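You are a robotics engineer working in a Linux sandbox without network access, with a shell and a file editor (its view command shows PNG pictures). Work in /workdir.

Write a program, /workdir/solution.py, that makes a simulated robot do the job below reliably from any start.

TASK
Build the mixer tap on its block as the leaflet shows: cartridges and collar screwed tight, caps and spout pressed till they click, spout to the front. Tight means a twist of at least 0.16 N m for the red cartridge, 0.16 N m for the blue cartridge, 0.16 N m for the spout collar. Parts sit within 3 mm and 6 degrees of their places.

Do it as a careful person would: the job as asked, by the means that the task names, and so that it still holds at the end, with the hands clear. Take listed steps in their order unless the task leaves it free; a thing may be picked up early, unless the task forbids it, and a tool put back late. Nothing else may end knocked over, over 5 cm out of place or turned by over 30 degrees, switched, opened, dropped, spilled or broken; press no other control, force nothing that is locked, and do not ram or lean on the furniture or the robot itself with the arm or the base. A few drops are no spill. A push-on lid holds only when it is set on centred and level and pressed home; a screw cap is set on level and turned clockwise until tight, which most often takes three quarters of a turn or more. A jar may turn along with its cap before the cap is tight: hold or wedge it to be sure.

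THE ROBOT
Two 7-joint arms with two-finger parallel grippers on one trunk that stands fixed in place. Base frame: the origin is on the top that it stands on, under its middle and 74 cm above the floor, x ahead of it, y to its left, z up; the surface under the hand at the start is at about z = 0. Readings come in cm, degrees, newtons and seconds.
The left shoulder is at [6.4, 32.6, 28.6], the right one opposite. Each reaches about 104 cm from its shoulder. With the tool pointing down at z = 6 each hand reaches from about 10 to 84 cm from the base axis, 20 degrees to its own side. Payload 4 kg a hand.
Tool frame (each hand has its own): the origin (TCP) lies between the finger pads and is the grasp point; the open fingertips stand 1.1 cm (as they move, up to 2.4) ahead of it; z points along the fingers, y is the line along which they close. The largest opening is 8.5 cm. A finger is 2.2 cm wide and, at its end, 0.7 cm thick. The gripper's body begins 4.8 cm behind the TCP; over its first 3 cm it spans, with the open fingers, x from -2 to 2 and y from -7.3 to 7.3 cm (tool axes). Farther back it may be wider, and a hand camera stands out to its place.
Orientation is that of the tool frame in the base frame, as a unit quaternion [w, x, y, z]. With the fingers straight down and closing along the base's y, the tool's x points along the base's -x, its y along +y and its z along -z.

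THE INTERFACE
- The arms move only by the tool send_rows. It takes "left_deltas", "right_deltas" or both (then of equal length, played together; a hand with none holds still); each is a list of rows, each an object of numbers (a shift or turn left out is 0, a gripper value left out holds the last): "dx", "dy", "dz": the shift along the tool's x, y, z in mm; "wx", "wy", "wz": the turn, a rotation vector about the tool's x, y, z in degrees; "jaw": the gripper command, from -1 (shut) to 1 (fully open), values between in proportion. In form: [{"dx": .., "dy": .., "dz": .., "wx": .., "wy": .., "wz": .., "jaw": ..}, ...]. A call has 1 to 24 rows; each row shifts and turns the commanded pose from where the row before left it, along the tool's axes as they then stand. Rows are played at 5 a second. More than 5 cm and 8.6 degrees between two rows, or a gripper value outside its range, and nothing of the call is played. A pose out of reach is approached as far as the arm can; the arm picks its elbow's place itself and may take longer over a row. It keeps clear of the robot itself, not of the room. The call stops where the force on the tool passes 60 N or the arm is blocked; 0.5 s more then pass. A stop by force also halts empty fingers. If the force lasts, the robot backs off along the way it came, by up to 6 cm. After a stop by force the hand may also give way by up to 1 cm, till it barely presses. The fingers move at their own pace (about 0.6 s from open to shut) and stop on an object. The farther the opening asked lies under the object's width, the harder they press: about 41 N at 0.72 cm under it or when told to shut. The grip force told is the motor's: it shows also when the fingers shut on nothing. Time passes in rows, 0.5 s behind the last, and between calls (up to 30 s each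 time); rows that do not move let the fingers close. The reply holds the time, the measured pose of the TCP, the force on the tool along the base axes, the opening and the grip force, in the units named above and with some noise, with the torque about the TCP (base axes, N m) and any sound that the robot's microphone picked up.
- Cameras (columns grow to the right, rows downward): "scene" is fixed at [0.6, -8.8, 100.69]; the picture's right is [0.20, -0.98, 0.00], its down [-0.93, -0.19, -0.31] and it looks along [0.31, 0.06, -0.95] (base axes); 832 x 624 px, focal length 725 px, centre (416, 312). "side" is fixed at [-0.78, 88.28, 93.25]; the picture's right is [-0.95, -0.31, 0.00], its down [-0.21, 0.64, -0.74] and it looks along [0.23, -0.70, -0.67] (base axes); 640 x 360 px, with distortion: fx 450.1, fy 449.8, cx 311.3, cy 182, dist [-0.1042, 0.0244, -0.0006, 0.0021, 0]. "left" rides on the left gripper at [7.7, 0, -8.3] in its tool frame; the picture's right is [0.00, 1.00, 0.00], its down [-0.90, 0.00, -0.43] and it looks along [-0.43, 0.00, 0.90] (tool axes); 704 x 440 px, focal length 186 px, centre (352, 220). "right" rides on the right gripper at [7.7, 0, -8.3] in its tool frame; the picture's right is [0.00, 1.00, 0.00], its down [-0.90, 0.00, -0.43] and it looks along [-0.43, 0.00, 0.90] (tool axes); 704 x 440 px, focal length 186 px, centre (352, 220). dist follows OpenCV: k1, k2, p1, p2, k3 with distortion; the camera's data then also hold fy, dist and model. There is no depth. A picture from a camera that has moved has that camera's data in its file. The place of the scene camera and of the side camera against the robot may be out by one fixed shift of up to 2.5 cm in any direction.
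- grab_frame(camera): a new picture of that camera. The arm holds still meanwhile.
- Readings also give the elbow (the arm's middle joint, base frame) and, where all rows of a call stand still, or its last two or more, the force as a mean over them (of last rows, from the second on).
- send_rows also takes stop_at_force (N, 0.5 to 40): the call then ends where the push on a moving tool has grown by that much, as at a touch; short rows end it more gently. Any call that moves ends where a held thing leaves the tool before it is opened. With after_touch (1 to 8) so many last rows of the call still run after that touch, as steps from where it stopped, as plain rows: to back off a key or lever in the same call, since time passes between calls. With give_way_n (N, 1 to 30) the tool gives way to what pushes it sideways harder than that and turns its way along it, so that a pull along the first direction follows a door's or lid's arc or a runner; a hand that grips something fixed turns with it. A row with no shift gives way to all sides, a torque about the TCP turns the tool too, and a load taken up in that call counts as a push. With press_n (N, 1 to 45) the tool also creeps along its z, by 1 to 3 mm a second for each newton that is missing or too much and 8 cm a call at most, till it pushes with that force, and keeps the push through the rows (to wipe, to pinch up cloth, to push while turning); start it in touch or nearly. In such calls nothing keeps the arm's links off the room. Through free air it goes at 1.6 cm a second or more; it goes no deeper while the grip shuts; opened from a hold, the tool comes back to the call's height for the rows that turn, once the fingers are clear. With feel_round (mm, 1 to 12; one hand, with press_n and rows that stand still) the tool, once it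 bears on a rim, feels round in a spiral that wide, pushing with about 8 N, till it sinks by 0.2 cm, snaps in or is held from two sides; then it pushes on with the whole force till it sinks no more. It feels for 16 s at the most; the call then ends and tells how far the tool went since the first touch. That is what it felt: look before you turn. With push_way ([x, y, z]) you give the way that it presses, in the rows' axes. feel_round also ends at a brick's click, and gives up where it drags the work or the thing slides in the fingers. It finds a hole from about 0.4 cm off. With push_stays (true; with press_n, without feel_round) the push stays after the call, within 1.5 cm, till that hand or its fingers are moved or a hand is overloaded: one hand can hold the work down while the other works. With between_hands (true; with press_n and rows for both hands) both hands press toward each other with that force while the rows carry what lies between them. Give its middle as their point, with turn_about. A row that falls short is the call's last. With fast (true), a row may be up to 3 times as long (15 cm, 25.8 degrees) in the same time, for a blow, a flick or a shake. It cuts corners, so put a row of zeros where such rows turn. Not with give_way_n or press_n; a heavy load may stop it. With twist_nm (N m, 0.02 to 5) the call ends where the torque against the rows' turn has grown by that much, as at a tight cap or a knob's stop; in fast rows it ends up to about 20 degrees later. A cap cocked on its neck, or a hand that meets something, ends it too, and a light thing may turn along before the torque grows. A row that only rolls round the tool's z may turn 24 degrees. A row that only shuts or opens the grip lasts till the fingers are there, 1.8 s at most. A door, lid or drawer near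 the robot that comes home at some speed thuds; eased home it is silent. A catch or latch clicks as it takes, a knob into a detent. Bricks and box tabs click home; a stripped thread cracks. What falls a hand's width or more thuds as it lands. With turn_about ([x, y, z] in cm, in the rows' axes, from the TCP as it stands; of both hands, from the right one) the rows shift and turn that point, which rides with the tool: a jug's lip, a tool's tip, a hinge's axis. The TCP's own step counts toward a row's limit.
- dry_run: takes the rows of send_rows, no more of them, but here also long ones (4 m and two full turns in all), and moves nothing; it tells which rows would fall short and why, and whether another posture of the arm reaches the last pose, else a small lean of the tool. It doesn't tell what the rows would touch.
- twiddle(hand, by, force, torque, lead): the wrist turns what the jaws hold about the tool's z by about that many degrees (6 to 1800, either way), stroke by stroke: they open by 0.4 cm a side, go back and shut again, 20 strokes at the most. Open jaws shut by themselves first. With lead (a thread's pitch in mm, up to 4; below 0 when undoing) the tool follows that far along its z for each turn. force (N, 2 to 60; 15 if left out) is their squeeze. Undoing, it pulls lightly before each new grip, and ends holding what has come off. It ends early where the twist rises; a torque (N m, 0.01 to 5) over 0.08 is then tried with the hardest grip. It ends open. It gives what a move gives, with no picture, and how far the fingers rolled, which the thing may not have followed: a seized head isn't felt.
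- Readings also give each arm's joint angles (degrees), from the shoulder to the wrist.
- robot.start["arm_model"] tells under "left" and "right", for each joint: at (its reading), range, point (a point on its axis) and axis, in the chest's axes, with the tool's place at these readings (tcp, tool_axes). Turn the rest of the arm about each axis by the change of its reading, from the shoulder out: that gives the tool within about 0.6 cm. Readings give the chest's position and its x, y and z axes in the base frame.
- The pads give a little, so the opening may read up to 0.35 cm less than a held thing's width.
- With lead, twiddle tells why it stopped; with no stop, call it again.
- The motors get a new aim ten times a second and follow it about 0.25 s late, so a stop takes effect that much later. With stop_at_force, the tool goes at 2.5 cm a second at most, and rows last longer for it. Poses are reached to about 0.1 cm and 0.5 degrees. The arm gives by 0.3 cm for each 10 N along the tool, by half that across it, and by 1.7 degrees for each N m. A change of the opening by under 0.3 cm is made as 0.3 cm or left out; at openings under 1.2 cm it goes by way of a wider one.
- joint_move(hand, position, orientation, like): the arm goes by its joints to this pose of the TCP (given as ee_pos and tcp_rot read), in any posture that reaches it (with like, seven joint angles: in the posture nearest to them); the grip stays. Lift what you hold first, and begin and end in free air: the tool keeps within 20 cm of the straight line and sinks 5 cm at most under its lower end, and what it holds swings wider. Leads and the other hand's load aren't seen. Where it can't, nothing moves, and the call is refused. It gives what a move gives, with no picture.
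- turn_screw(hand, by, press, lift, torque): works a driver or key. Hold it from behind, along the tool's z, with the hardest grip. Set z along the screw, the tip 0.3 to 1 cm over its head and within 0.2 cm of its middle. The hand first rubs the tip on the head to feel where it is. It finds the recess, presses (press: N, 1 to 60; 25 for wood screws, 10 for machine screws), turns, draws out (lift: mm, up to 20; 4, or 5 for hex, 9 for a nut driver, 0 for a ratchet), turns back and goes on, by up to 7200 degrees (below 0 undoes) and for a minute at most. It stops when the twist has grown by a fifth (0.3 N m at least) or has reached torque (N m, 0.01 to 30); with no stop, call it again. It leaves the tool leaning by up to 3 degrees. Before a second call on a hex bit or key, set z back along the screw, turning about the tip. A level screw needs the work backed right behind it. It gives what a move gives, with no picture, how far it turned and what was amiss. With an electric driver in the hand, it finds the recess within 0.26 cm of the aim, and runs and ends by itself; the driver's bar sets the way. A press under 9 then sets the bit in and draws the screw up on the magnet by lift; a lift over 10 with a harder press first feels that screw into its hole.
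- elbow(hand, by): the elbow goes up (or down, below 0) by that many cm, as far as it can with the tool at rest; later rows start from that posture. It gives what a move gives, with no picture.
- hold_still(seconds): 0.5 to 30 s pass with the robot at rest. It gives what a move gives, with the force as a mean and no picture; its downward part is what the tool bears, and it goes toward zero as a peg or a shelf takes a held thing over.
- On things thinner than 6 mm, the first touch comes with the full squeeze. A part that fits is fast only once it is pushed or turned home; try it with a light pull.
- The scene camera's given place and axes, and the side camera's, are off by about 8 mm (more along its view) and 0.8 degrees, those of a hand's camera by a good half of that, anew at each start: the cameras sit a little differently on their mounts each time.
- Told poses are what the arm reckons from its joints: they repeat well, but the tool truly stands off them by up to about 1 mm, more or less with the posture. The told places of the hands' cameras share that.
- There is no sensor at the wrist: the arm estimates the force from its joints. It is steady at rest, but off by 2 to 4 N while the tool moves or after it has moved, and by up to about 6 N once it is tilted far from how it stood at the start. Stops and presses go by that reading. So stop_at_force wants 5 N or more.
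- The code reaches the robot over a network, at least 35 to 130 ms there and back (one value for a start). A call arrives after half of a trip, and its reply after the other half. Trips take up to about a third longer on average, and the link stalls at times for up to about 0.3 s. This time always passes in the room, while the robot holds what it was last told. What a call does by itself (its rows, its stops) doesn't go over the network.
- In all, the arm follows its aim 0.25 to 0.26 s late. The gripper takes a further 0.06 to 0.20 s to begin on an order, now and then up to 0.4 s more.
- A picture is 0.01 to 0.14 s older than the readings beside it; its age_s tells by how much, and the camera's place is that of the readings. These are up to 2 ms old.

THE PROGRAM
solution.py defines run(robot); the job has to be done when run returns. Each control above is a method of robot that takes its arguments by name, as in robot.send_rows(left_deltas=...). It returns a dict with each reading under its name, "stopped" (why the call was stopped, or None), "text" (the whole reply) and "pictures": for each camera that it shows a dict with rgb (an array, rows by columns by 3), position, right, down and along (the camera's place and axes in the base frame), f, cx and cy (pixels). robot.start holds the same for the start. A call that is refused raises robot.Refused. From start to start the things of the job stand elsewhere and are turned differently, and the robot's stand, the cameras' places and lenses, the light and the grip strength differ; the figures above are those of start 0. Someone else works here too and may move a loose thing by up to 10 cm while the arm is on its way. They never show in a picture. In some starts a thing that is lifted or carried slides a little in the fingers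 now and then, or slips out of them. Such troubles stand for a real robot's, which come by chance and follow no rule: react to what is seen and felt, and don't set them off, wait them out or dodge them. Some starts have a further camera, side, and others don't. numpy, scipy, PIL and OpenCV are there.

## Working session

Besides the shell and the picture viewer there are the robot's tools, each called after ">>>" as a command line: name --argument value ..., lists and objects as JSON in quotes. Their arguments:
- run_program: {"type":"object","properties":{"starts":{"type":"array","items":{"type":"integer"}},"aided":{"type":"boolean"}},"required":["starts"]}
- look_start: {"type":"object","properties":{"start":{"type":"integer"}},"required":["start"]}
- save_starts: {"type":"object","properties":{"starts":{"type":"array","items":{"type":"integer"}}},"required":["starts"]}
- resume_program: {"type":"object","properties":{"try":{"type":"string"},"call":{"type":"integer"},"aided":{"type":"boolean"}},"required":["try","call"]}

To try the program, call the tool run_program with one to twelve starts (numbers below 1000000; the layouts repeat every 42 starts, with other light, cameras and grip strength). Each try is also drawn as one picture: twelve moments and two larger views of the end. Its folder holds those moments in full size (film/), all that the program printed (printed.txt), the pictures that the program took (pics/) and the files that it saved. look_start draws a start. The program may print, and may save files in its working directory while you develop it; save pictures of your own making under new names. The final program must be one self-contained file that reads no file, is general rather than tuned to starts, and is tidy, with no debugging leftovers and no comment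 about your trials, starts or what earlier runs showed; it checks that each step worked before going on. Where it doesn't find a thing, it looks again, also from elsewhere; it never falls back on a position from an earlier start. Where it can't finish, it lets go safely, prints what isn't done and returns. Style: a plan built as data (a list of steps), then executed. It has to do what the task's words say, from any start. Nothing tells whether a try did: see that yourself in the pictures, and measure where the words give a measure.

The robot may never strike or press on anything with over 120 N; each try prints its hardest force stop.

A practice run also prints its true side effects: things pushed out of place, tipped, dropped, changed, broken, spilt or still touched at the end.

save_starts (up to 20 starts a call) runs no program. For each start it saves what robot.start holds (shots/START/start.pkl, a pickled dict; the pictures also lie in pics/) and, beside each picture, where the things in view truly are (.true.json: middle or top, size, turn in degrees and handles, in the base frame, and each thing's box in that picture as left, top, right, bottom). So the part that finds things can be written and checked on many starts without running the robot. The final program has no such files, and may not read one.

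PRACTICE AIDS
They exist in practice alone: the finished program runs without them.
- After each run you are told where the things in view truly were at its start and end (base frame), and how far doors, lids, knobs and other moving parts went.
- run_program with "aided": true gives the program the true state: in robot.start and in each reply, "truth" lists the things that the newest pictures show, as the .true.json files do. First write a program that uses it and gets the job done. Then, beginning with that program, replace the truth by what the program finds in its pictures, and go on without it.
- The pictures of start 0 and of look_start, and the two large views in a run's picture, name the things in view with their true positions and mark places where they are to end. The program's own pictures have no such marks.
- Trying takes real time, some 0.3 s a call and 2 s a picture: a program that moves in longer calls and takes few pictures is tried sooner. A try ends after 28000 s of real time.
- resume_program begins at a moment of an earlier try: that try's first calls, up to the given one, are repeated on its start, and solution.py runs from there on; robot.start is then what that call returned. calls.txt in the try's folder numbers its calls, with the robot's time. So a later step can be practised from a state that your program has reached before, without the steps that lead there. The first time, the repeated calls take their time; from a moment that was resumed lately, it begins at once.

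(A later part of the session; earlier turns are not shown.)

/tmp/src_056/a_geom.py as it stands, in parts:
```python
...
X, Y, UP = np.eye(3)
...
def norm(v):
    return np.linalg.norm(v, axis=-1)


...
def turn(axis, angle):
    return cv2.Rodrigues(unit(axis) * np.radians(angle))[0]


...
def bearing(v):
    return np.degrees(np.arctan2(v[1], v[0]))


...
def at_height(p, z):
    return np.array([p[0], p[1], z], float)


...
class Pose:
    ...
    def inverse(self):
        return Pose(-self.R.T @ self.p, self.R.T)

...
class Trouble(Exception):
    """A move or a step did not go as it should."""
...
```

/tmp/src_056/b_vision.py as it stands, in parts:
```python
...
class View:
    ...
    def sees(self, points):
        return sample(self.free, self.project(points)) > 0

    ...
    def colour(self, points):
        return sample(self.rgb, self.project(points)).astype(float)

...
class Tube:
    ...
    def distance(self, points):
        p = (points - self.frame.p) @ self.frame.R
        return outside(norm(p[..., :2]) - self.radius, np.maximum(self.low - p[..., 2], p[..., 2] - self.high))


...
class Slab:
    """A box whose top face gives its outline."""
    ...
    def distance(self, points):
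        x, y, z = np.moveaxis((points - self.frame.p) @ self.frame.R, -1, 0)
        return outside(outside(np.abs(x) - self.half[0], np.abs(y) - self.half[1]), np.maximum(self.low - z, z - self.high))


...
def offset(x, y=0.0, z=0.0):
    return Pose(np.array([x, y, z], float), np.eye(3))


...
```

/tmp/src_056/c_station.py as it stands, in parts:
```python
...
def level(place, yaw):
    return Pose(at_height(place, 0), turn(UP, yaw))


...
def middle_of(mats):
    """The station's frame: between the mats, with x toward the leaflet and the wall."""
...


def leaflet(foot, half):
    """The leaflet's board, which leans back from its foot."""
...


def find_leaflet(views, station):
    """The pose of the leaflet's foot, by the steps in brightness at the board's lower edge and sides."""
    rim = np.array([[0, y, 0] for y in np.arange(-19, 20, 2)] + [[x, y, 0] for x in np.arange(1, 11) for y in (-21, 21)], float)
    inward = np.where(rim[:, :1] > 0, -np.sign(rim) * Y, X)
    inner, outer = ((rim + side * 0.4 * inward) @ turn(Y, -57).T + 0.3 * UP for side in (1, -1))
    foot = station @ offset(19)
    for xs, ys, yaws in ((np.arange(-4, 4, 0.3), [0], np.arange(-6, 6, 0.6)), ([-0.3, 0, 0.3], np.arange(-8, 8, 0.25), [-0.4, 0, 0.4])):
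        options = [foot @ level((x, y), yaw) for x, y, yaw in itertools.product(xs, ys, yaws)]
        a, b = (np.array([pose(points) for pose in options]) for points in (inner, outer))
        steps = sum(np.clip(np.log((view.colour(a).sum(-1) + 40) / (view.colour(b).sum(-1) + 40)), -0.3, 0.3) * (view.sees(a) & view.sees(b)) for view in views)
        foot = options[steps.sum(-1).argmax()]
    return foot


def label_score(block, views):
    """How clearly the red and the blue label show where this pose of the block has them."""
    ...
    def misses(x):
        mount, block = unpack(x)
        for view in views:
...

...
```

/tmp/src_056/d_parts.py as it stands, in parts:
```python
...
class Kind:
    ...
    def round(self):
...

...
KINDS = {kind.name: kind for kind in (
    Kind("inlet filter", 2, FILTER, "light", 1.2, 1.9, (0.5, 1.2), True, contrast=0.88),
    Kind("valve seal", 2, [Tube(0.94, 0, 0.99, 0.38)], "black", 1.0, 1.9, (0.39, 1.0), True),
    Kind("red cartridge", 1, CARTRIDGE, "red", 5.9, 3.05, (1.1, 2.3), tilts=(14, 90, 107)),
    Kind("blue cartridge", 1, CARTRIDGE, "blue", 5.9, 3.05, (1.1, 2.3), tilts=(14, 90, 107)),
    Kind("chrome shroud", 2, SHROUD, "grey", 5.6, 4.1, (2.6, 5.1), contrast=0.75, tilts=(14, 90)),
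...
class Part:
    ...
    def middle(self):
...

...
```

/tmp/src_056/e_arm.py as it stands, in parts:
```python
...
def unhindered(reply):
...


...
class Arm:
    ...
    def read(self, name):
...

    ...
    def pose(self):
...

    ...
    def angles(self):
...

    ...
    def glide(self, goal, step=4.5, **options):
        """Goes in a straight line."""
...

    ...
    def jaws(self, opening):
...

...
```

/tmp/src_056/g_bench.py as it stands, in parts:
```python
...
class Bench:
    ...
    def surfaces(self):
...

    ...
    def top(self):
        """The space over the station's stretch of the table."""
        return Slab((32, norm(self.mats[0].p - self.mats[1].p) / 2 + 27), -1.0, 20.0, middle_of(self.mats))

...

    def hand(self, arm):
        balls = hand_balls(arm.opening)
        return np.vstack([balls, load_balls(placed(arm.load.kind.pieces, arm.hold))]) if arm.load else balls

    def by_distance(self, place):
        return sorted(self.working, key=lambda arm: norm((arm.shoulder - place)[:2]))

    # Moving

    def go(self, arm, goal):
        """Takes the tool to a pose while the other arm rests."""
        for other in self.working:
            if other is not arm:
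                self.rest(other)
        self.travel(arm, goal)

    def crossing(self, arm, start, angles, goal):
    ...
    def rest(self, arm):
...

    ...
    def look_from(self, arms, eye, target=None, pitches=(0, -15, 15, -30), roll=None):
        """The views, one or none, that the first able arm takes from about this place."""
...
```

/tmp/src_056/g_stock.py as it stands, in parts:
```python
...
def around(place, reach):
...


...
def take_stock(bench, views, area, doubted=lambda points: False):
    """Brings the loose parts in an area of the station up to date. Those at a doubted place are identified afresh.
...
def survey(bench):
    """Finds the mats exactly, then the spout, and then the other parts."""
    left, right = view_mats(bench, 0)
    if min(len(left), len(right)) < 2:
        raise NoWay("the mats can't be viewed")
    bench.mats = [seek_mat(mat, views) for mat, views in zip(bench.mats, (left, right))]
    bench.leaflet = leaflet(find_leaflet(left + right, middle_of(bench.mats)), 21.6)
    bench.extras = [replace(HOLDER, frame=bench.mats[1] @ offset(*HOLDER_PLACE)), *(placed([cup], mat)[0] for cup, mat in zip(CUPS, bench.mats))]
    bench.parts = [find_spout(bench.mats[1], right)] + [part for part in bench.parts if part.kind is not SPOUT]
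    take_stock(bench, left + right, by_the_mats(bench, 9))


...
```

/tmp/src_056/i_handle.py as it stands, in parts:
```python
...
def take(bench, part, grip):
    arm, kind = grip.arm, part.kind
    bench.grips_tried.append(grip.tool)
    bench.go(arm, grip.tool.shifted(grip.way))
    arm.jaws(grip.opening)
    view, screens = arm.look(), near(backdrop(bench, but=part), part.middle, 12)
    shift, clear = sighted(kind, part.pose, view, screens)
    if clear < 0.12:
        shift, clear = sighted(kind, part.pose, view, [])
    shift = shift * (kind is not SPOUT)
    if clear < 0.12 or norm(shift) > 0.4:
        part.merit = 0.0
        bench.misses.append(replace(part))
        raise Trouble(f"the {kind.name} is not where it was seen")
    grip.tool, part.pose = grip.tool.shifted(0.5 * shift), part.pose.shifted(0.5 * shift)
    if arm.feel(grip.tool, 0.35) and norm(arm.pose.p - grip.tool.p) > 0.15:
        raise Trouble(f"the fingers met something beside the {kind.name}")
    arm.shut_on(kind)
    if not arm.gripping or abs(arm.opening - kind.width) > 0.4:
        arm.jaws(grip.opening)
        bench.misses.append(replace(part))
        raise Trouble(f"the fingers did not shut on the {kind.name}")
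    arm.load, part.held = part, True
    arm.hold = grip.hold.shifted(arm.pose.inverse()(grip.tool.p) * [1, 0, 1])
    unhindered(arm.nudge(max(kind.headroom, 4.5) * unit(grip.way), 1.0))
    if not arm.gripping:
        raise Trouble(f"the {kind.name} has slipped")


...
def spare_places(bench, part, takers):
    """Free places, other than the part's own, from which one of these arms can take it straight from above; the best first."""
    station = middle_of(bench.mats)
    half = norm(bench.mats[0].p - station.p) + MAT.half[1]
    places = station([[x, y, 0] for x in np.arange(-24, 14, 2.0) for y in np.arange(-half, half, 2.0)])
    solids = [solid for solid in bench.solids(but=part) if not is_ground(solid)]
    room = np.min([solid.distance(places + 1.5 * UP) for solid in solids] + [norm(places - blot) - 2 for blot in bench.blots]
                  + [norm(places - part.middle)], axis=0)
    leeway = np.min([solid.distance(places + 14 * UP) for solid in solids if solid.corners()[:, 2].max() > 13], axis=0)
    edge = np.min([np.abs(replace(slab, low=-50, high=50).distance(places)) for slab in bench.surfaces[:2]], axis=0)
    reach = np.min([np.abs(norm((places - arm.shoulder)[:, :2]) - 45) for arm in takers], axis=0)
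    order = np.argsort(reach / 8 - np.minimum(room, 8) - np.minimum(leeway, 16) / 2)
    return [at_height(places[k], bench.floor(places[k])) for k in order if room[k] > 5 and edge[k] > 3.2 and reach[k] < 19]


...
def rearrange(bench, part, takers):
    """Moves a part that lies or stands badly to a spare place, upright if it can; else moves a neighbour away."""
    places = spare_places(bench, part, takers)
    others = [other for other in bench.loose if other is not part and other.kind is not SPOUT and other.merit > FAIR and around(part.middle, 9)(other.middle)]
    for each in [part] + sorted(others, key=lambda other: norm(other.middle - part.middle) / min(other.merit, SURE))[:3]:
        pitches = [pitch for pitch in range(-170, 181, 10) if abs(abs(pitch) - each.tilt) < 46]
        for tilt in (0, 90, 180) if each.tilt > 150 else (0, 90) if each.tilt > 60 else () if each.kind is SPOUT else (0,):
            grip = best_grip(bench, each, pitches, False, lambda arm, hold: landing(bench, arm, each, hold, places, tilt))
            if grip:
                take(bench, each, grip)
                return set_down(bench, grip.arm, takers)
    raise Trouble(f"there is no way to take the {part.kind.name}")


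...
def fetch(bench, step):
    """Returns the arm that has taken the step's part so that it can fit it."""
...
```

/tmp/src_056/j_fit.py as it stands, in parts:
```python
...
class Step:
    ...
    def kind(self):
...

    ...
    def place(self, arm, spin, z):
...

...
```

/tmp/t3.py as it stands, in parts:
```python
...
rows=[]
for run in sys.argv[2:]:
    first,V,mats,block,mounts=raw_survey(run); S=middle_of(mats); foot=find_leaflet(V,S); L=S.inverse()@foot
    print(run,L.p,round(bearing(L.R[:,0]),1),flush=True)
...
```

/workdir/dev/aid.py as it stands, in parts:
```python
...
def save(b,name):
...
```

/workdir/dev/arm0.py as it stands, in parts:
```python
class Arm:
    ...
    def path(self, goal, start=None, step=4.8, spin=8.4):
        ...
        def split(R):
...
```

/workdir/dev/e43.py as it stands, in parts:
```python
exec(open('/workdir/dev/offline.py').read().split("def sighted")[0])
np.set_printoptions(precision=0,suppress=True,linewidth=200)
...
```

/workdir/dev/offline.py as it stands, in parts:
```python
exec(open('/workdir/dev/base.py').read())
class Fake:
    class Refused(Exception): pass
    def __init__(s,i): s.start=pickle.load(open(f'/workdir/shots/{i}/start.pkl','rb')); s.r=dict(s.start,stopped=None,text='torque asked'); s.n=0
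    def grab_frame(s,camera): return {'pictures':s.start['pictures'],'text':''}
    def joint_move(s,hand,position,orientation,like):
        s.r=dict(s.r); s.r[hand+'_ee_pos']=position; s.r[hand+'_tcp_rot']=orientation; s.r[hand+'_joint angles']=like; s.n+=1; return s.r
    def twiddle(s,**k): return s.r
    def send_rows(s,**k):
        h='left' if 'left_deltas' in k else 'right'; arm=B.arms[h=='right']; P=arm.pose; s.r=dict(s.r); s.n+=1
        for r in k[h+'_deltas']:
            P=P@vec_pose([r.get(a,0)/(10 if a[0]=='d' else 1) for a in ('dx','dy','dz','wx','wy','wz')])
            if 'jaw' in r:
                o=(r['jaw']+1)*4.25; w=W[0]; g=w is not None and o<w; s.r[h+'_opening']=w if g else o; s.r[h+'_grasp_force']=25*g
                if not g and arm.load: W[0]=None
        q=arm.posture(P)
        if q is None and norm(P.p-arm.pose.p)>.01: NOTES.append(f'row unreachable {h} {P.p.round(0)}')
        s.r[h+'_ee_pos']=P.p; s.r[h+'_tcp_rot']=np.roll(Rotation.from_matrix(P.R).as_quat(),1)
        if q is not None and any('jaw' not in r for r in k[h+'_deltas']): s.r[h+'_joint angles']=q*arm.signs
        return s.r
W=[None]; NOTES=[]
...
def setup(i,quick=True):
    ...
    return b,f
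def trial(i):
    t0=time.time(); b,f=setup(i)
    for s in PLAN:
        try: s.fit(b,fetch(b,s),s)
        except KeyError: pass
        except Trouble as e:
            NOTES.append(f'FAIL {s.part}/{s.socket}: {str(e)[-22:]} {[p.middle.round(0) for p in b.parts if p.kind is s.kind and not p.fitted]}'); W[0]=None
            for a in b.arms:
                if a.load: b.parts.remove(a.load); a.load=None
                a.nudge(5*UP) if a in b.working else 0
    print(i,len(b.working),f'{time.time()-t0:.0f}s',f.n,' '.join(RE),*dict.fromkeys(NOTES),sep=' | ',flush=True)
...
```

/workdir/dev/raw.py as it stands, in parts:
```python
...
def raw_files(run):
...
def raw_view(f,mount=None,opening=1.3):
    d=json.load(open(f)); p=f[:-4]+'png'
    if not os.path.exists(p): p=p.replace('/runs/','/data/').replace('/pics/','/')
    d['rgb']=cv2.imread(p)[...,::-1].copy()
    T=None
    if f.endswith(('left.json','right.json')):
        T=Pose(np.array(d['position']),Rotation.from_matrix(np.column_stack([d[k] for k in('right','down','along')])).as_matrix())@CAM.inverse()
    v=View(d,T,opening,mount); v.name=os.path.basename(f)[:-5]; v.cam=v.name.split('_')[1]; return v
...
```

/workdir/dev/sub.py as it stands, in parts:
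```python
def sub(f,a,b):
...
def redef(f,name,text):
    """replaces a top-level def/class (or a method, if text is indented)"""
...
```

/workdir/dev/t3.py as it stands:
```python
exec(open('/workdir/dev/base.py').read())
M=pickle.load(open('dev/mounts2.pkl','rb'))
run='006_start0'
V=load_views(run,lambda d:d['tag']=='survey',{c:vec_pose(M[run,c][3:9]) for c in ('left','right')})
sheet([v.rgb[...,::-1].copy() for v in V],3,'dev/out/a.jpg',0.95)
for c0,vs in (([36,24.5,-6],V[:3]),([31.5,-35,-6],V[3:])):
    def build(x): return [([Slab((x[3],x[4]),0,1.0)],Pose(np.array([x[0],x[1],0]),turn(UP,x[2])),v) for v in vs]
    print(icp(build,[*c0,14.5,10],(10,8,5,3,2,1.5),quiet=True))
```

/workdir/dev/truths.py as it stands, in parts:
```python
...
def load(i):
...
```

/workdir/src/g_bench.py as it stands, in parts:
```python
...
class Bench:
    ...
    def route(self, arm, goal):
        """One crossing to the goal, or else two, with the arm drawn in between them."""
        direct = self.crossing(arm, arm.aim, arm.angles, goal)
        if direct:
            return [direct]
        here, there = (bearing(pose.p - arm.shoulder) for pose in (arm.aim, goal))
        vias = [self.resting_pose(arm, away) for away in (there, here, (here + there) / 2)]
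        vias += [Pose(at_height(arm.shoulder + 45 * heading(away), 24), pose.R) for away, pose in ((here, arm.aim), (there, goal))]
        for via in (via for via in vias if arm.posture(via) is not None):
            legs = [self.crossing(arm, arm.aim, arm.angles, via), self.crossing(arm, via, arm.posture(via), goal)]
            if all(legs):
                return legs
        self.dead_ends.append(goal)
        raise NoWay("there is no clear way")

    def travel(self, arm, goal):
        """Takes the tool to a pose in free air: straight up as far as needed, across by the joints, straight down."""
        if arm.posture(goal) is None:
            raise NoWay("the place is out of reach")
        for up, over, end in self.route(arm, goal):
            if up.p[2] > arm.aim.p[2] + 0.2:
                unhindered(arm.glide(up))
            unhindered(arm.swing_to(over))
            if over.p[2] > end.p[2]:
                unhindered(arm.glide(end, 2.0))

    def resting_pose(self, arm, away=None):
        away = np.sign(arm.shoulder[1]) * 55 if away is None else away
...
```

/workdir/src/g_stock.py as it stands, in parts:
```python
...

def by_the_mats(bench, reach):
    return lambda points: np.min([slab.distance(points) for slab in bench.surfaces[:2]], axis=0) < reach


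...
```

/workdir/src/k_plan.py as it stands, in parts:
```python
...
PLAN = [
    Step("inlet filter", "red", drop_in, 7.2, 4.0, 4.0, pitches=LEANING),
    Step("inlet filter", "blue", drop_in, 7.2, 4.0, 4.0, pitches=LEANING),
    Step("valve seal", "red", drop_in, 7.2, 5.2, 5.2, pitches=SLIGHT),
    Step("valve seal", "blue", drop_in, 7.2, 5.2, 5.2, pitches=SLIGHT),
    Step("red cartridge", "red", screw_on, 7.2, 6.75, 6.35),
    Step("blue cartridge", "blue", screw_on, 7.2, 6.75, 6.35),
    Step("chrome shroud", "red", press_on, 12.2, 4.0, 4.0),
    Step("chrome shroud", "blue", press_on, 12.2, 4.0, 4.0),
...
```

View /tmp/v.png

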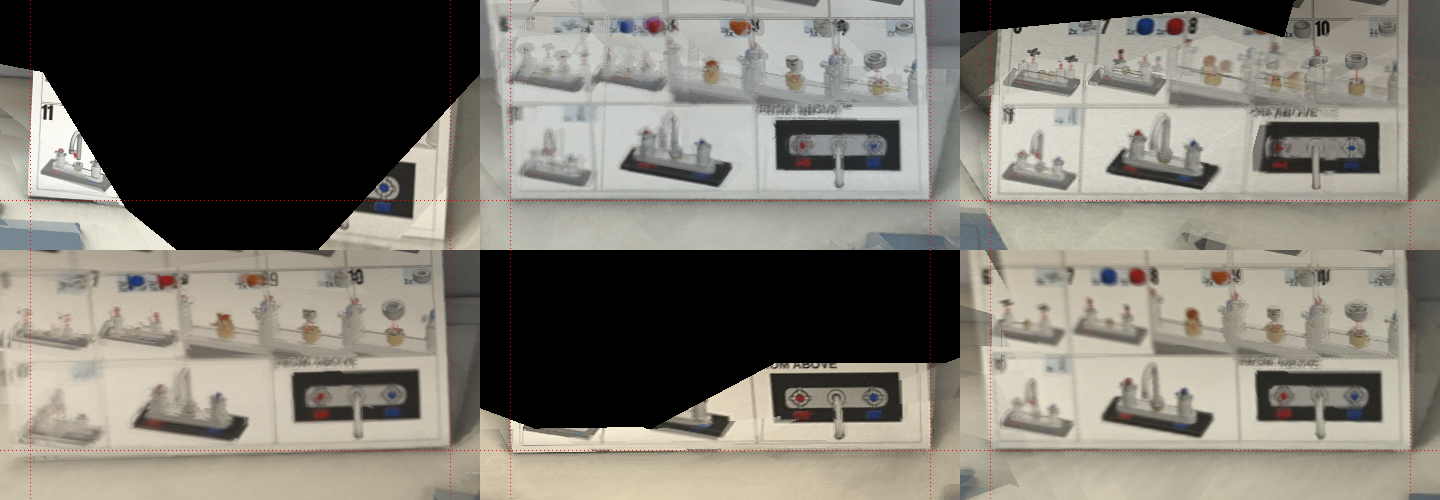

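```bash
cd /workdir && rm -rf /tmp/src_057 && cp -r src /tmp/src_057 && python3 - <<'E'
exec(open('dev/sub.py').read())
redef('src/c_station.py','find_leaflet','''def find_leaflet(views, station):
    """The pose of the leaflet's foot, by the steps in brightness at the board's edges and round its black panel."""
    edges = [((0, -19), (0, 19), X), ((1, 21), (10, 21), -Y), ((1, -21), (10, -21), Y),
             ((2.9, -6.5), (2.9, -17.5), -X), ((7.9, -6.5), (7.9, -17.5), X), ((3.5, -5.6), (7.3, -5.6), Y), ((3.5, -18.2), (7.3, -18.2), -Y)]
    rim = [(at_height(point, 0), lighter) for a, b, lighter in edges for point in np.linspace(a, b, 2 + int(norm(np.subtract(a, b)) / 1.5))]
    light, dark = (np.array([point + side * lighter for point, lighter in rim]) @ turn(Y, -57).T + 0.3 * UP for side in (0.4, -0.4))
    moves = np.array(list(itertools.product(np.linspace(-4, 4, 21), np.linspace(-8, 8, 25), np.linspace(-6, 6, 11))))
    foot = station @ offset(18)
    for scale in (1, 0.2):
        options = [foot @ level((x, y), yaw) for x, y, yaw in scale * moves]
        a, b = (np.array([pose(points) for pose in options]) for points in (light, dark))
        steps = sum(np.clip(np.log((view.colour(a).sum(-1) + 40) / (view.colour(b).sum(-1) + 40)), -0.3, 0.3) * (view.sees(a) & view.sees(b)) for view in views)
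        foot = options[steps.sum(-1).argmax()]
    return foot
''')
sub('src/g_stock.py','''    bench.leaflet = leaflet(find_leaflet(left + right, middle_of(bench.mats)), 21.6)
''','''    station = middle_of(bench.mats)
    ahead = [view for eye in station([[9, 11, 26], [9, -11, 26]])
             for view in bench.look_from(bench.by_distance(eye), eye, at_height(eye + 9 * station.R[:, 0], 0))]
    bench.leaflet = leaflet(find_leaflet(left + right + ahead, station), 21.6)
''')
sub('src/g_stock.py','"""Finds the mats exactly, then the spout, and then the other parts."""','"""Finds the mats and the leaflet exactly, then the spout, and then the other parts."""')
sub('src/g_bench.py','return Slab((32, norm(self.mats[0].p - self.mats[1].p) / 2 + 27), -1.0, 20.0, middle_of(self.mats))','return Slab((36, norm(self.mats[0].p - self.mats[1].p) / 2 + 27), -1.0, 20.0, middle_of(self.mats) @ offset(-4))')
sub('src/i_handle.py','''    raise Trouble(f"there is no way to take the {part.kind.name}")''','''    bench.doubt(part)
    raise Trouble(f"there is no way to take the {part.kind.name}")''')
sub('src/i_handle.py','''        part.merit = 0.0
        bench.misses.append(replace(part))
        raise Trouble(f"the {kind.name} is not where''','''        bench.doubt(part)
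        raise Trouble(f"the {kind.name} is not where''')
sub('src/g_bench.py','''    # Moving
''','''    def doubt(self, part):
        part.merit = 0.0
        self.misses.append(replace(part))

    # Moving
''')
E
diff -r /tmp/src_057 src | grep -c '^[<>]'; grep -n "def at_height" -A3 src/a_geom.py
(python3 -W ignore /tmp/t3.py /tmp/a.png 057_start377 057_start358 057_start359 & python3 -W ignore /tmp/t3.py /tmp/b.png 057_start373 057_start340 057_start346; wait; python3 -W ignore /tmp/t3.py /tmp/c.png 056_start339 056_start341 056_start342 & python3 -W ignore /tmp/t3.py /tmp/d.png 056_start350 056_start351 056_start352; wait) 2>&1 | tail -30 | cut -c1-200; python3 -c "
import cv2,numpy as np
cv2.imwrite('/tmp/v.png',np.vstack([i for i in [cv2.imread('/tmp/%s.png'%k) for k in 'abcd'] if i is not None and i.shape[1]==1440]))"
```

```text
0
71:def at_height(p, z):
72-    return np.array([p[0], p[1], z], float)
73-
74-
057_start373 [18.84 -2.49  0.  ] 5.8
057_start377 [20.81  1.99  0.  ] 5.8
057_start340 [18.38  2.5   0.  ] -1.4
057_start358 [17.01 -5.01  0.  ] 2.8
057_start346 [17.97  1.    0.  ] 2.2
057_start359 [17.2 -2.5  0. ] 2.4
056_start339 [17.45  4.74  0.  ] 3.0
056_start350 [16.75  5.25  0.  ] 1.0
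056_start341 [17.91 -5.    0.  ] 2.8
056_start351 [18.02  2.25  0.  ] -1.0
056_start342 [18.87 -0.48  0.  ] -3.2
056_start352 [17.45 -1.25  0.  ] 2.0
Traceback (most recent call last):
  File "<stdin>", line 2, in <module>
  File "<string>", line 7, in redef
FileNotFoundError: [Errno 2] No such file or directory: '/workdir/src/src/c_station.py.py'
```

View /tmp/v.png

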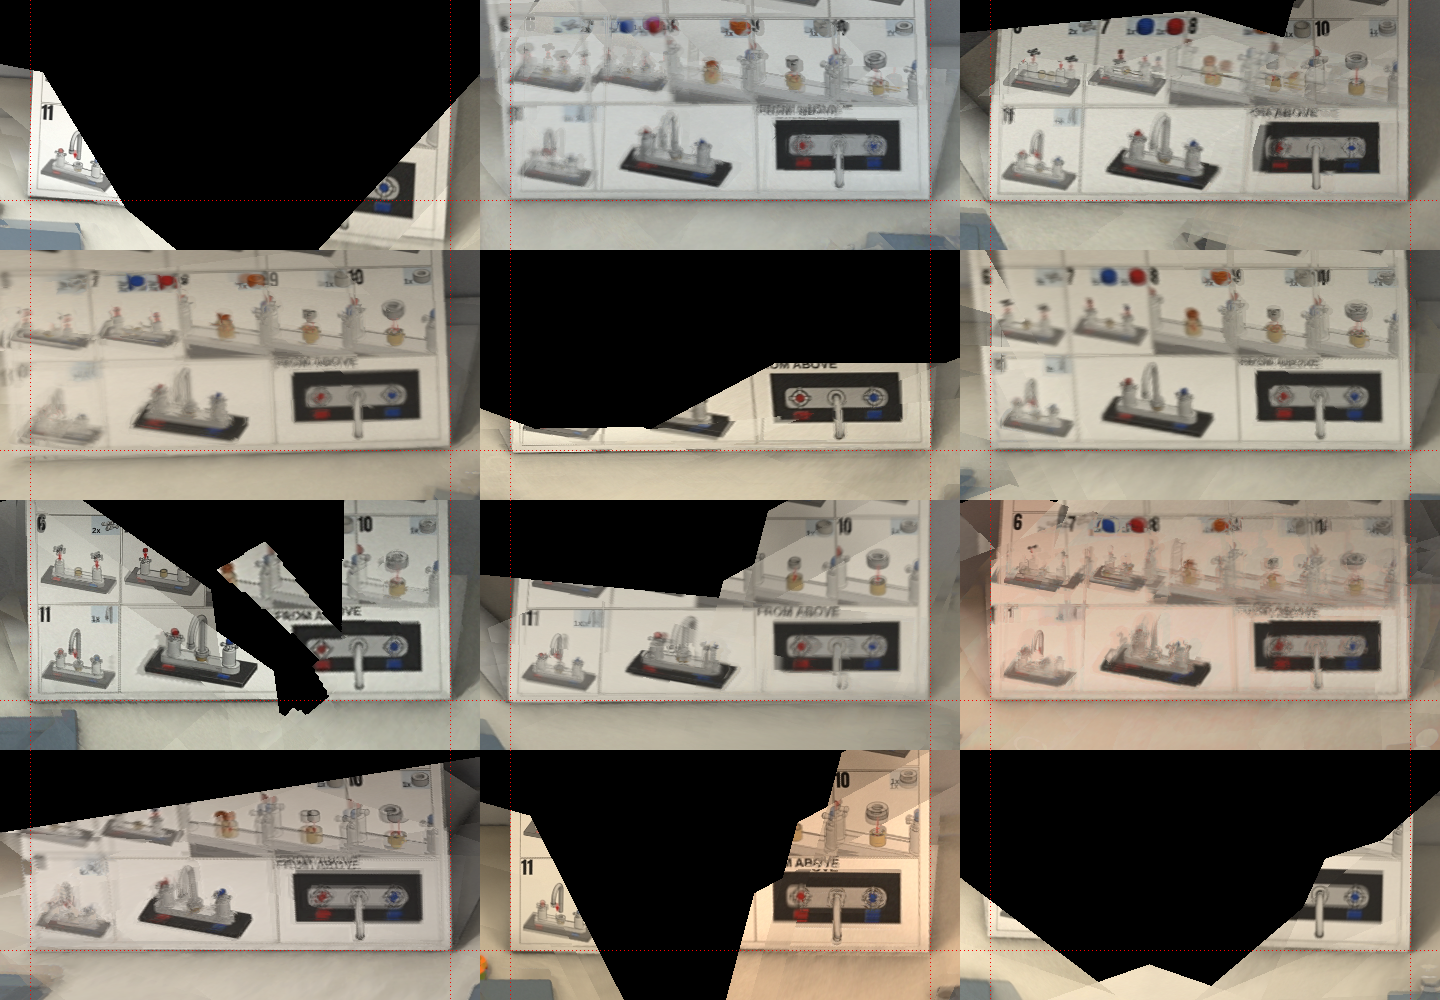

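```bash
cd /workdir && python3 - <<'E'
exec(open('dev/sub.py').read())
redef('c_station','find_leaflet','''def find_leaflet(views, station):
    """The pose of the leaflet's foot, by the steps in brightness at the board's edges and round its black panel."""
    edges = [((0, -19), (0, 19), X), ((1, 21), (10, 21), -Y), ((1, -21), (10, -21), Y),
             ((2.9, -6.5), (2.9, -17.5), -X), ((7.9, -6.5), (7.9, -17.5), X), ((3.5, -5.6), (7.3, -5.6), Y), ((3.5, -18.2), (7.3, -18.2), -Y)]
    rim = [(at_height(point, 0), lighter) for a, b, lighter in edges for point in np.linspace(a, b, 2 + int(norm(np.subtract(a, b)) / 1.5))]
    light, dark = (np.array([point + side * lighter for point, lighter in rim]) @ turn(Y, -57).T + 0.3 * UP for side in (0.4, -0.4))
    moves = np.array(list(itertools.product(np.linspace(-4, 4, 21), np.linspace(-8, 8, 25), np.linspace(-6, 6, 11))))
    foot = station @ offset(18)
    for scale in (1, 0.2):
        options = [foot @ level((x, y), yaw) for x, y, yaw in scale * moves]
        a, b = (np.array([pose(points) for pose in options]) for points in (light, dark))
        steps = sum(np.clip(np.log((view.colour(a).sum(-1) + 40) / (view.colour(b).sum(-1) + 40)), -0.3, 0.3) * (view.sees(a) & view.sees(b)) for view in views)
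        foot = options[steps.sum(-1).argmax()]
    return foot
''')
sub('g_stock','''    bench.leaflet = leaflet(find_leaflet(left + right, middle_of(bench.mats)), 21.6)
''','''    bench.leaflet = leaflet(find_leaflet(left + right + view_leaflet(bench), middle_of(bench.mats)), 21.6)
''')
sub('g_stock','''def by_the_mats(''','''def view_leaflet(bench):
    station = middle_of(bench.mats)
    return [view for y in (-11, 11) for view in bench.look_from(bench.by_distance(station(y * Y)), station([9, y, 26]), station([18, y, 0]))]


def by_the_mats(''')
sub('g_stock','"""Finds the mats exactly, then the spout, and then the other parts."""','"""Finds the mats and the leaflet exactly, then the spout, and then the other parts."""')
sub('g_bench','return Slab((32, norm(self.mats[0].p - self.mats[1].p) / 2 + 27), -1.0, 20.0, middle_of(self.mats))','return Slab((36, norm(self.mats[0].p - self.mats[1].p) / 2 + 27), -1.0, 20.0, middle_of(self.mats) @ offset(-4))')
sub('i_handle','''    raise Trouble(f"there is no way to take the {part.kind.name}")''','''    bench.doubt(part)
    raise Trouble(f"there is no way to take the {part.kind.name}")''')
sub('i_handle','''        part.merit = 0.0
        bench.misses.append(replace(part))
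        raise Trouble(f"the {kind.name} is not where''','''        bench.doubt(part)
        raise Trouble(f"the {kind.name} is not where''')
sub('g_bench','''    # Moving
''','''    def doubt(self, part):
        part.merit = 0.0
        self.misses.append(replace(part))

    # Moving
''')
E
diff -r /tmp/src_057 src | grep -c '^[<>]'
(python3 -W ignore /tmp/t3.py /tmp/a.png 057_start377 057_start358 057_start359 & python3 -W ignore /tmp/t3.py /tmp/b.png 057_start373 057_start340 057_start346; wait; python3 -W ignore /tmp/t3.py /tmp/c.png 056_start339 056_start341 056_start342 & python3 -W ignore /tmp/t3.py /tmp/d.png 056_start350 056_start351 056_start352; wait) 2>&1 | tail -30 | cut -c1-200; python3 -c "
import cv2,numpy as np
cv2.imwrite('/tmp/v.png',np.vstack([i for i in [cv2.imread('/tmp/%s.png'%k) for k in 'abcd'] if i is not None and i.shape[1]==1440]))"
```

```text
37
057_start377 [19.11  2.4   0.  ] -1.2
057_start373 [18.56 -2.69  0.  ] 7.2
057_start358 [17.11 -5.07  0.  ] 2.4
057_start340 [18.39  2.4   0.  ] -1.4
057_start359 [17.03 -2.54  0.  ] 1.9
057_start346 [18.08  0.8   0.  ] 1.7
056_start339 [17.36  4.68  0.  ] 2.9
056_start350 [16.8   5.33  0.  ] 0.7
056_start341 [17.85 -4.92  0.  ] 2.6
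056_start351 [17.84  2.14  0.  ] -1.2
056_start342 [18.93 -0.52  0.  ] -3.4
056_start352 [17.92 -1.47  0.  ] 0.5
```

View /tmp/v.png

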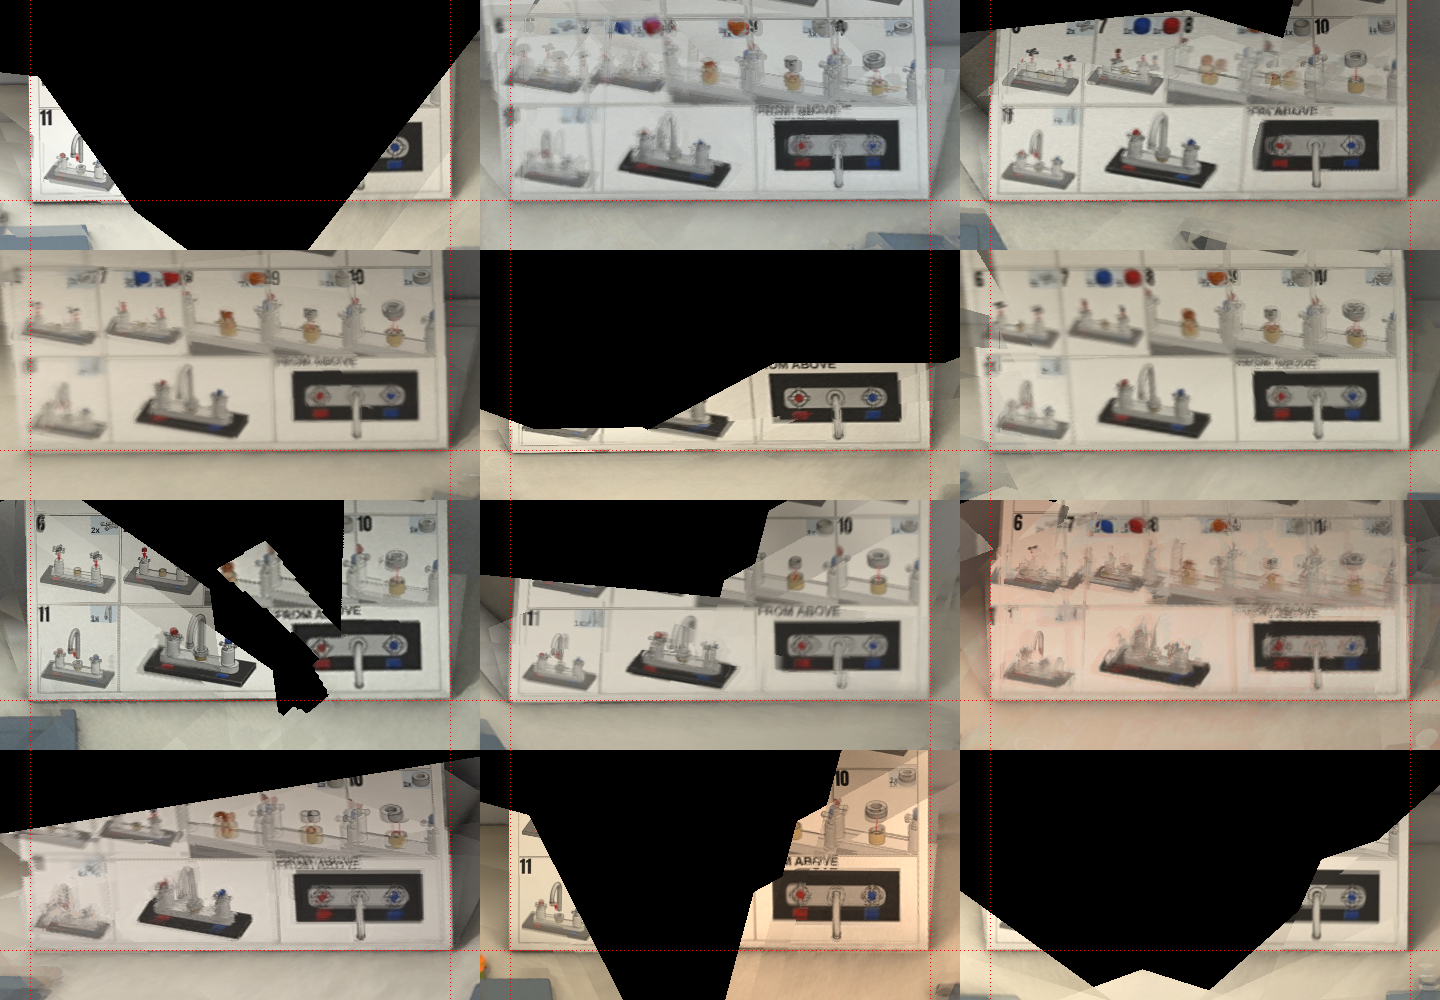

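```bash
cd /workdir && sed -i 's/np.linspace(-8, 8, 25), np.linspace(-6, 6, 11))/np.linspace(-8, 8, 25), np.linspace(-10, 10, 15))/' src/c_station.py && cat > /tmp/t4.py <<'E'
exec(open('/workdir/dev/raw.py').read())
src=open('/workdir/dev/offline.py').read(); real_locate=locate; exec(src[src.index('class Fake'):src.index('def trial')])
run='057_start358'
m,bl,mo,names=pickle.load(open(f'/tmp/sv_{run}.pkl','rb')); mounts={k:Pose(*v) for k,v in mo.items()}
b,f=setup(22); b.mats=[Pose(*x) for x in m]; b.block=Pose(*bl)
b.leaflet=leaflet(middle_of(b.mats)@level((17.1,-5.07),2.4),21.6)
b.parts=[p for p in b.parts if not any(w in p.kind.name for w in ('filter','valve','cartridge','shroud'))]
for s in PLAN[:7]: b.parts.append(Part(s.kind,s.place(b.working[0],0,s.home),fitted=True))
F=raw_files(run); late=[x for x in F if int(os.path.basename(x).split('_')[0])>=490]
print(' '.join('%s(%d,%d,%d)'%(os.path.basename(x)[:5].replace('_',''),*json.load(open(x))['position']) for x in late),flush=True)
print('in top',b.top.distance(np.array([-4,13.1,2.1])),middle_of(b.mats).inverse()(np.array([-4,13.1,2.1])),[s.distance(np.array([-4,13.1,0])) for s in b.surfaces[:2]])
def V(fs): return [raw_view(x,mounts[os.path.basename(x)[:-5].split('_')[1]]) for x in fs]
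def wide(w):
    spread=1+.45*w; eyes=[mat([spread*x,spread*y,0]) for mat in b.mats for x in(-11,0,11) for y in(-7,7)]
    return [x for x in late if min(norm((np.array(json.load(open(x))['position'])-e)[:2]) for e in eyes)<0.5]
keep=list(b.parts)
for name,fs,area in (('around',late[:4],around(np.array([15.2,5.7,2]),24)),('w1',wide(1),by_the_mats(b,18)),('w2',wide(2),by_the_mats(b,27))):
    b.parts=list(keep); b.blots=[]; t=time.time(); take_stock(b,V(fs),area)
    print(name,len(fs),round(time.time()-t),[(p.middle.round(1),round(p.tilt),round(p.merit,2)) for p in b.loose if 'shroud' in p.kind.name],'blots',[tuple(x[:2]) for x in np.array(b.blots).tolist()][:8],flush=True)
k=KINDS['chrome shroud']
for yaw in (68,-112):
    b.parts=list(keep); R=turn(UP,yaw)@turn(Y,90); part=Part(k,Pose(np.array([-4,13.1,2.05])-R[:,2]*2.8,R),2); b.parts.append(part); NOTES.clear()
    try: a=fetch(b,PLAN[7]); print(yaw,'fetched',a.side,NOTES); a.load=None; W[0]=None; a.jaws(8)
    except Trouble as e: print(yaw,e,NOTES)
E
cat > /tmp/t5.py <<'E'
import sys; sys.argv=['x']
src=open('/workdir/dev/offline.py').read(); exec(src[:src.index('def trial')])
_vm=view_mats
def view_mats(b,w):
    r=_vm(b,w); S=middle_of(b.mats); v=view_leaflet(b); OUT.append([S.inverse()(x.eye).round(0).tolist() for x in v]); return r
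for i in range(0,42):
    OUT=[]; b,f=setup(i)
    if len(OUT[0])<2 or max(x[2] for x in OUT[0])>31: print(i,len(b.working),OUT,flush=True)
print('done')
E
(timeout 280 python3 -W ignore /tmp/t4.py > /tmp/a.txt 2>&1 & timeout 200 python3 /tmp/t5.py > /tmp/b.txt 2>&1; wait); tail -n 20 /tmp/a.txt | cut -c1-1500; tail -n 30 /tmp/b.txt | cut -c1-200
```

```text
490l(22,12,21) 492l(7,12,21) 496l(8,-2,21) 498l(22,-2,21) 505r(-4,9,16) 511l(3,0,30) 513l(8,7,16) 521l(-9,16,16) 528l(-9,8,16) 530l(2,11,18) 532l(3,19,21) 534l(-11,20,21) 536l(-11,5,21) 540l(1,8,18) 547r(1,-5,30) 551r(14,-2,16) 555r(9,5,18) 559r(2,-4,26) 561r(44,-32,16) 563r(50,-24,18) 565r(42,-19,20) 571l(14,9,20) 573l(30,11,20) 575l(46,12,20) 577l(44,32,20) 579l(28,31,20) 582r(20,-48,21) 584r(36,-47,21) 588r(51,-45,20) 592r(50,-25,20) 594r(34,-27,20) 596r(18,-28,20) 604l(-9,16,16) 606l(-9,8,16) 610l(2,11,16) 612l(3,19,21) 614l(-11,20,21) 616l(-11,5,21) 619l(-9,16,16) 621l(-9,8,16) 623l(2,11,18) 625l(3,19,21) 627l(-11,19,21) 629l(-11,5,21)
in top -3.1 [-34.33  24.13   2.1 ] [np.float64(19.848904923488664), np.float64(48.43276272279952)]
around 4 25 [(array([-3.9, 13.1,  2.1]), 90, np.float64(1.12))] blots [(13.5, -10.0), (6.5, -1.5), (-8.0, 11.0), (3.5, 24.5), (30.5, -12.5), (35.0, 18.5), (11.5, -5.0), (13.0, 0.0)]
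w1 11 24 [(array([ 48. , -18.9,   2. ]), 90, np.float64(1.28))] blots [(11.5, -5.0), (0.5, 15.0), (61.0, 10.5), (26.5, 47.0), (-2.0, 15.5), (12.5, -2.0), (2.5, 19.0), (-2.5, 25.5)]
w2 0 0 [] blots []
68 fetched left []
-112 fetched left []
Traceback (most recent call last):
  File "/tmp/t5.py", line 7, in <module>
    OUT=[]; b,f=setup(i)
                ~~~~~^^^
  File "<string>", line 70, in setup
IndexError: list index out of range
```

```bash
cd /workdir && python3 - <<'E'
s=open('/tmp/t4.py').read()
s=s[:s.index("for name,fs,area")].replace("print(' '.join('%s(%d","(' '.join('%s(%d").replace(" for x in late),flush=True)"," for x in late))")
s+='''
P=np.array([-4,13.1,2.])
for name,fs in (('a',late[7:10]),('b',late[-12:-9])):
    b.parts=list(keep); b.blots=[]; t=time.time(); take_stock(b,V(fs),around(P,9),around(P,2.5))
    print(name,len(fs),round(time.time()-t),[(p.middle.round(1),round(p.tilt),round(bearing(p.pose.axis)),round(p.merit,2)) for p in b.loose if 'shroud' in p.kind.name],flush=True)
b.parts=list(keep); arm=b.arms[0]; os.environ['V']='1'
for x in late[-6:]:
    T=V([x])[0].tool
    try: b.go(arm,T); print('at',T.p.round(0),arm.angles.round(0))
    except Trouble as e: print(e)
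try: b.rest(arm); print('rested')
except Trouble as e: print('rest',e)
'''
open('/tmp/t4b.py','w').write(s)
s=open('/tmp/t5.py').read().replace("    OUT=[]; b,f=setup(i)\n","    OUT=[]\n    try: b,f=setup(i)\n    except IndexError: print(i,'skip'); continue\n")
open('/tmp/t5.py','w').write(s)
E
(timeout 280 python3 -W ignore /tmp/t4b.py > /tmp/a.txt 2>&1 & timeout 100 python3 -u /tmp/t5.py > /tmp/b.txt 2>&1; wait); tail -n 20 /tmp/a.txt | cut -c1-400; tail -n 30 /tmp/b.txt | cut -c1-200; sed -n '/^class Arm/,/def glide/p' src/e_arm.py | head -120
```

```text
in top -3.1 [-34.33  24.13   2.1 ] [np.float64(19.848904923488664), np.float64(48.43276272279952)]
a 3 4 [(array([-4. , 13.1,  2.1]), 90, -111, np.float64(1.27))]
b 3 3 [(array([-4. , 13.1,  2.1]), 90, -112, np.float64(1.29))]
at [-15.  12.   8.] [-165.   27.   39.  132.  -34.   31. -138.]
at [-16.  12.   8.] [-136.   24.    0.  130.    0.   27. -116.]
at [-5. 11. 10.] [-118.   15.    0.  139.    0.   27. -118.]
at [ 2. 12. 14.] [-168.   15.   78.  141.  -23.   38. -152.]
at [-19.  20.  14.] [-152.   12.    0.  131.   -0.   37. -152.]
at [-19.   6.  14.] [-132.   22.    0.  116.   -0.   43. -132.]
  noway left [-19.   6.  14.] [24. 59. 24.] [(-7.1, 9, [0.0, 0.0, 12.0], '3/33'), (-8.2, 9, [0.0, 0.0, 12.0], '3/33'), (-7.4, 9, [0.0, 0.0, 12.0], '3/33')]
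rest there is no clear way
class Arm:
    UPPER, FORE, HAND = 42.07, 31.44, 30.95
    LIMITS = np.array([170, 120, 170, 144.2, 170, 113, 168])

    def __init__(self, link, side):
        self.link, self.side = link, side
        model = link.readings["arm_model"][side]
        self.shoulder = at_height(model["point"][0], 0) + link.readings["chest position"]
        sign = np.sign(model["axis"][0][2])
        self.signs = np.array([sign, 1, -sign, 1, -sign, 1, -sign])
        self.aim = self.pose
        self.mount = self.block = self.load = self.hold = None

    def read(self, name):
        return np.array(self.link.readings[f"{self.side}_{name}"], float)

    @property
    def pose(self):
        return Pose(self.read("ee_pos"), Rotation.from_quat(np.roll(self.read("tcp_rot"), -1)).as_matrix())

    @property
    def opening(self):
        return float(self.read("opening"))

    @property
    def gripping(self):
        return self.read("grasp_force") > 3.5

    @property
    def angles(self):
        return self.read("joint angles") * self.signs

    def posture(self, pose):
        """The joint angles that reach a pose with the elbow on top, or a little aside where the hand can't roll
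        far enough; None if it is out of reach."""
        wrist = pose.p - self.HAND * pose.axis - self.shoulder
        bend = (wrist @ wrist - self.UPPER ** 2 - self.FORE ** 2) / (2 * self.UPPER * self.FORE)
        if abs(bend) > 0.93 or norm(wrist[:2]) < 9:
            return None
        elbow = np.degrees(np.arccos(bend))
        lean = angle_between(wrist, UP) - bearing(self.UPPER * X + self.FORE * heading(elbow))
        for swivel in (0, 18, -18):
            upper = turn(wrist, swivel) @ turn(UP, bearing(wrist)) @ turn(Y, lean)
            angles = np.array([*(ball_joint(upper) if swivel else (bearing(wrist), lean, 0)), elbow,
                               *ball_joint((upper @ turn(Y, elbow)).T @ pose.R @ turn(UP, 180))])
            within = np.abs(angles) < self.LIMITS
            if not within[:6].all() or angles[5] < 8:
                break
            if within[6]:
                return angles
        return None

    def skeleton(self, angles):
        """The elbow, the wrist and the tool's pose for these joint angles."""
        frames = list(itertools.accumulate((turn((UP, Y)[k % 2], a) for k, a in enumerate(angles)), np.matmul))
        elbow = self.shoulder + self.UPPER * frames[1][:, 2]
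        wrist = elbow + self.FORE * frames[3][:, 2]
        return elbow, wrist, Pose(wrist + self.HAND * frames[6][:, 2], frames[6] @ turn(UP, 180))

    def finish(self, reply, goal=None):
        self.aim = self.pose if reply["stopped"] or goal is None or norm(goal.p - self.pose.p) > 0.4 else goal
        if self.load and "left the tool" in (reply["stopped"] or ""):
            raise Trouble(f"the {self.load.kind.name} has slipped")
        return reply

    def swing_to(self, goal, angles=None):
        """Goes by the joints, to end near these angles or else with the elbow on top. A wide swing, which the robot
        would cut short, is made in parts, and so is one that it refuses."""
        angles = self.posture(goal) if angles is None else angles
        midway = (self.angles + angles) / 2
        between = self.skeleton(midway)[2]
        if norm(between.p - (self.pose.p + goal.p) / 2) < 11:
            try:
                return self.finish(self.link.call("joint_move", hand=self.side, position=goal.p.tolist(), like=(angles * self.signs).tolist(),
                                                  orientation=np.roll(Rotation.from_matrix(goal.R).as_quat(), 1).tolist()), goal)
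            except NoWay:
                if np.abs(angles - self.angles).max() < 20:
                    raise
        unhindered(self.swing_to(between, midway))
        return self.swing_to(goal, angles)

    def rows(self, poses):
        rows = []
        for a, b in zip([self.aim, *poses], poses):
            step = a.inverse() @ b
            values = (*(10 * step.p), *np.degrees(cv2.Rodrigues(step.R)[0].ravel()))
            rows.append(dict(zip(("dx", "dy", "dz", "wx", "wy", "wz"), map(float, values))))
        return rows

    def line(self, goal, step=4.5):
        spin = cv2.Rodrigues(goal.R @ self.aim.R.T)[0]
        count = int(max(1, np.ceil(norm(goal.p - self.aim.p) / step), np.ceil(np.degrees(norm(spin.ravel())) / 8.2)))
        return [Pose(self.aim.p + (goal.p - self.aim.p) * t, cv2.Rodrigues(spin * t)[0] @ self.aim.R)
                for t in np.arange(1, count + 1) / count]

    def send(self, rows, goal, **options):
        for k in range(0, len(rows), 24):
            reply = self.link.call("send_rows", **{f"{self.side}_deltas": rows[k:k + 24]}, **options)
            if reply["stopped"]:
                break
        return self.finish(reply, goal)

    def glide(self, goal, step=4.5, **options):
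```

```bash
cd /workdir && python3 - <<'E'
exec(open('dev/sub.py').read())
sub('e_arm','''        self.aim = self.pose
        self.mount =''','''        self.aim, self.trail = self.pose, []
        self.mount =''')
sub('g_bench','"""One crossing to the goal, or else two, with the arm drawn in between them."""','"""One crossing to the goal, or else two, with the arm drawn in between them or taken back where it came from."""')
sub('g_bench','''        for via in (via for via in vias if''','''        vias += [Pose(at_height(pose.p, 24), pose.R) for pose in arm.trail[-2:-8:-1]]
        for via in (via for via in vias if''')
sub('g_bench','''                unhindered(arm.glide(end, 2.0))
''','''                unhindered(arm.glide(end, 2.0))
            arm.trail.append(end)
''')
s=open('/tmp/t4b.py').read()
a=s.index("for name,fs in (('a'"); z=s.index("b.parts=list(keep); arm=")
open('/tmp/t4c.py','w').write(s[:a]+s[z:])
s=open('/tmp/t5.py').read().replace("range(0,42)","(41,37,3,1,16,28,20)").replace("if len(OUT[0])<2 or max(x[2] for x in OUT[0])>31: ","")
open('/tmp/t5.py','w').write(s)
E
(timeout 100 python3 -W ignore /tmp/t4c.py > /tmp/a.txt 2>&1 & timeout 70 python3 -u /tmp/t5.py > /tmp/b.txt 2>&1; wait); tail -n 3 /tmp/a.txt | cut -c1-400; tail -n 30 /tmp/b.txt | cut -c1-200; python3 - <<'E'
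from PIL import Image
im=Image.new('RGB',(1200,400))
for k,r in enumerate(('359','373','346')):
    im.paste(Image.open(f'/workdir/runs/057_start{r}/film.png').crop((120,600,520,1000)),(400*k,0))
im.save('/tmp/v.png')
E
```

```text
at [-19.   6.  14.] [-132.   22.    0.  116.   -0.   43. -132.]
  noway left [-19.   6.  14.] [24. 59. 24.] [(-7.1, 9, [0.0, 0.0, 12.0], '3/33'), (-8.2, 9, [0.0, 0.0, 12.0], '3/33'), (-7.4, 9, [0.0, 0.0, 12.0], '3/33')]
rest there is no clear way
41 2 [[[9.0, -11.0, 26.0], [9.0, 11.0, 26.0]]]
37 2 [[[9.0, -11.0, 26.0], [9.0, 11.0, 26.0]]]
3 1 [[[9.0, -11.0, 26.0], [9.0, 11.0, 26.0]]]
1 2 [[[9.0, -11.0, 26.0], [9.0, 11.0, 26.0]]]
16 2 [[[9.0, -11.0, 30.0], [9.0, 11.0, 26.0]]]
28 2 [[[9.0, -11.0, 26.0], [9.0, 11.0, 26.0]]]
20 2 [[[9.0, -11.0, 26.0], [9.0, 11.0, 26.0]]]
done
```

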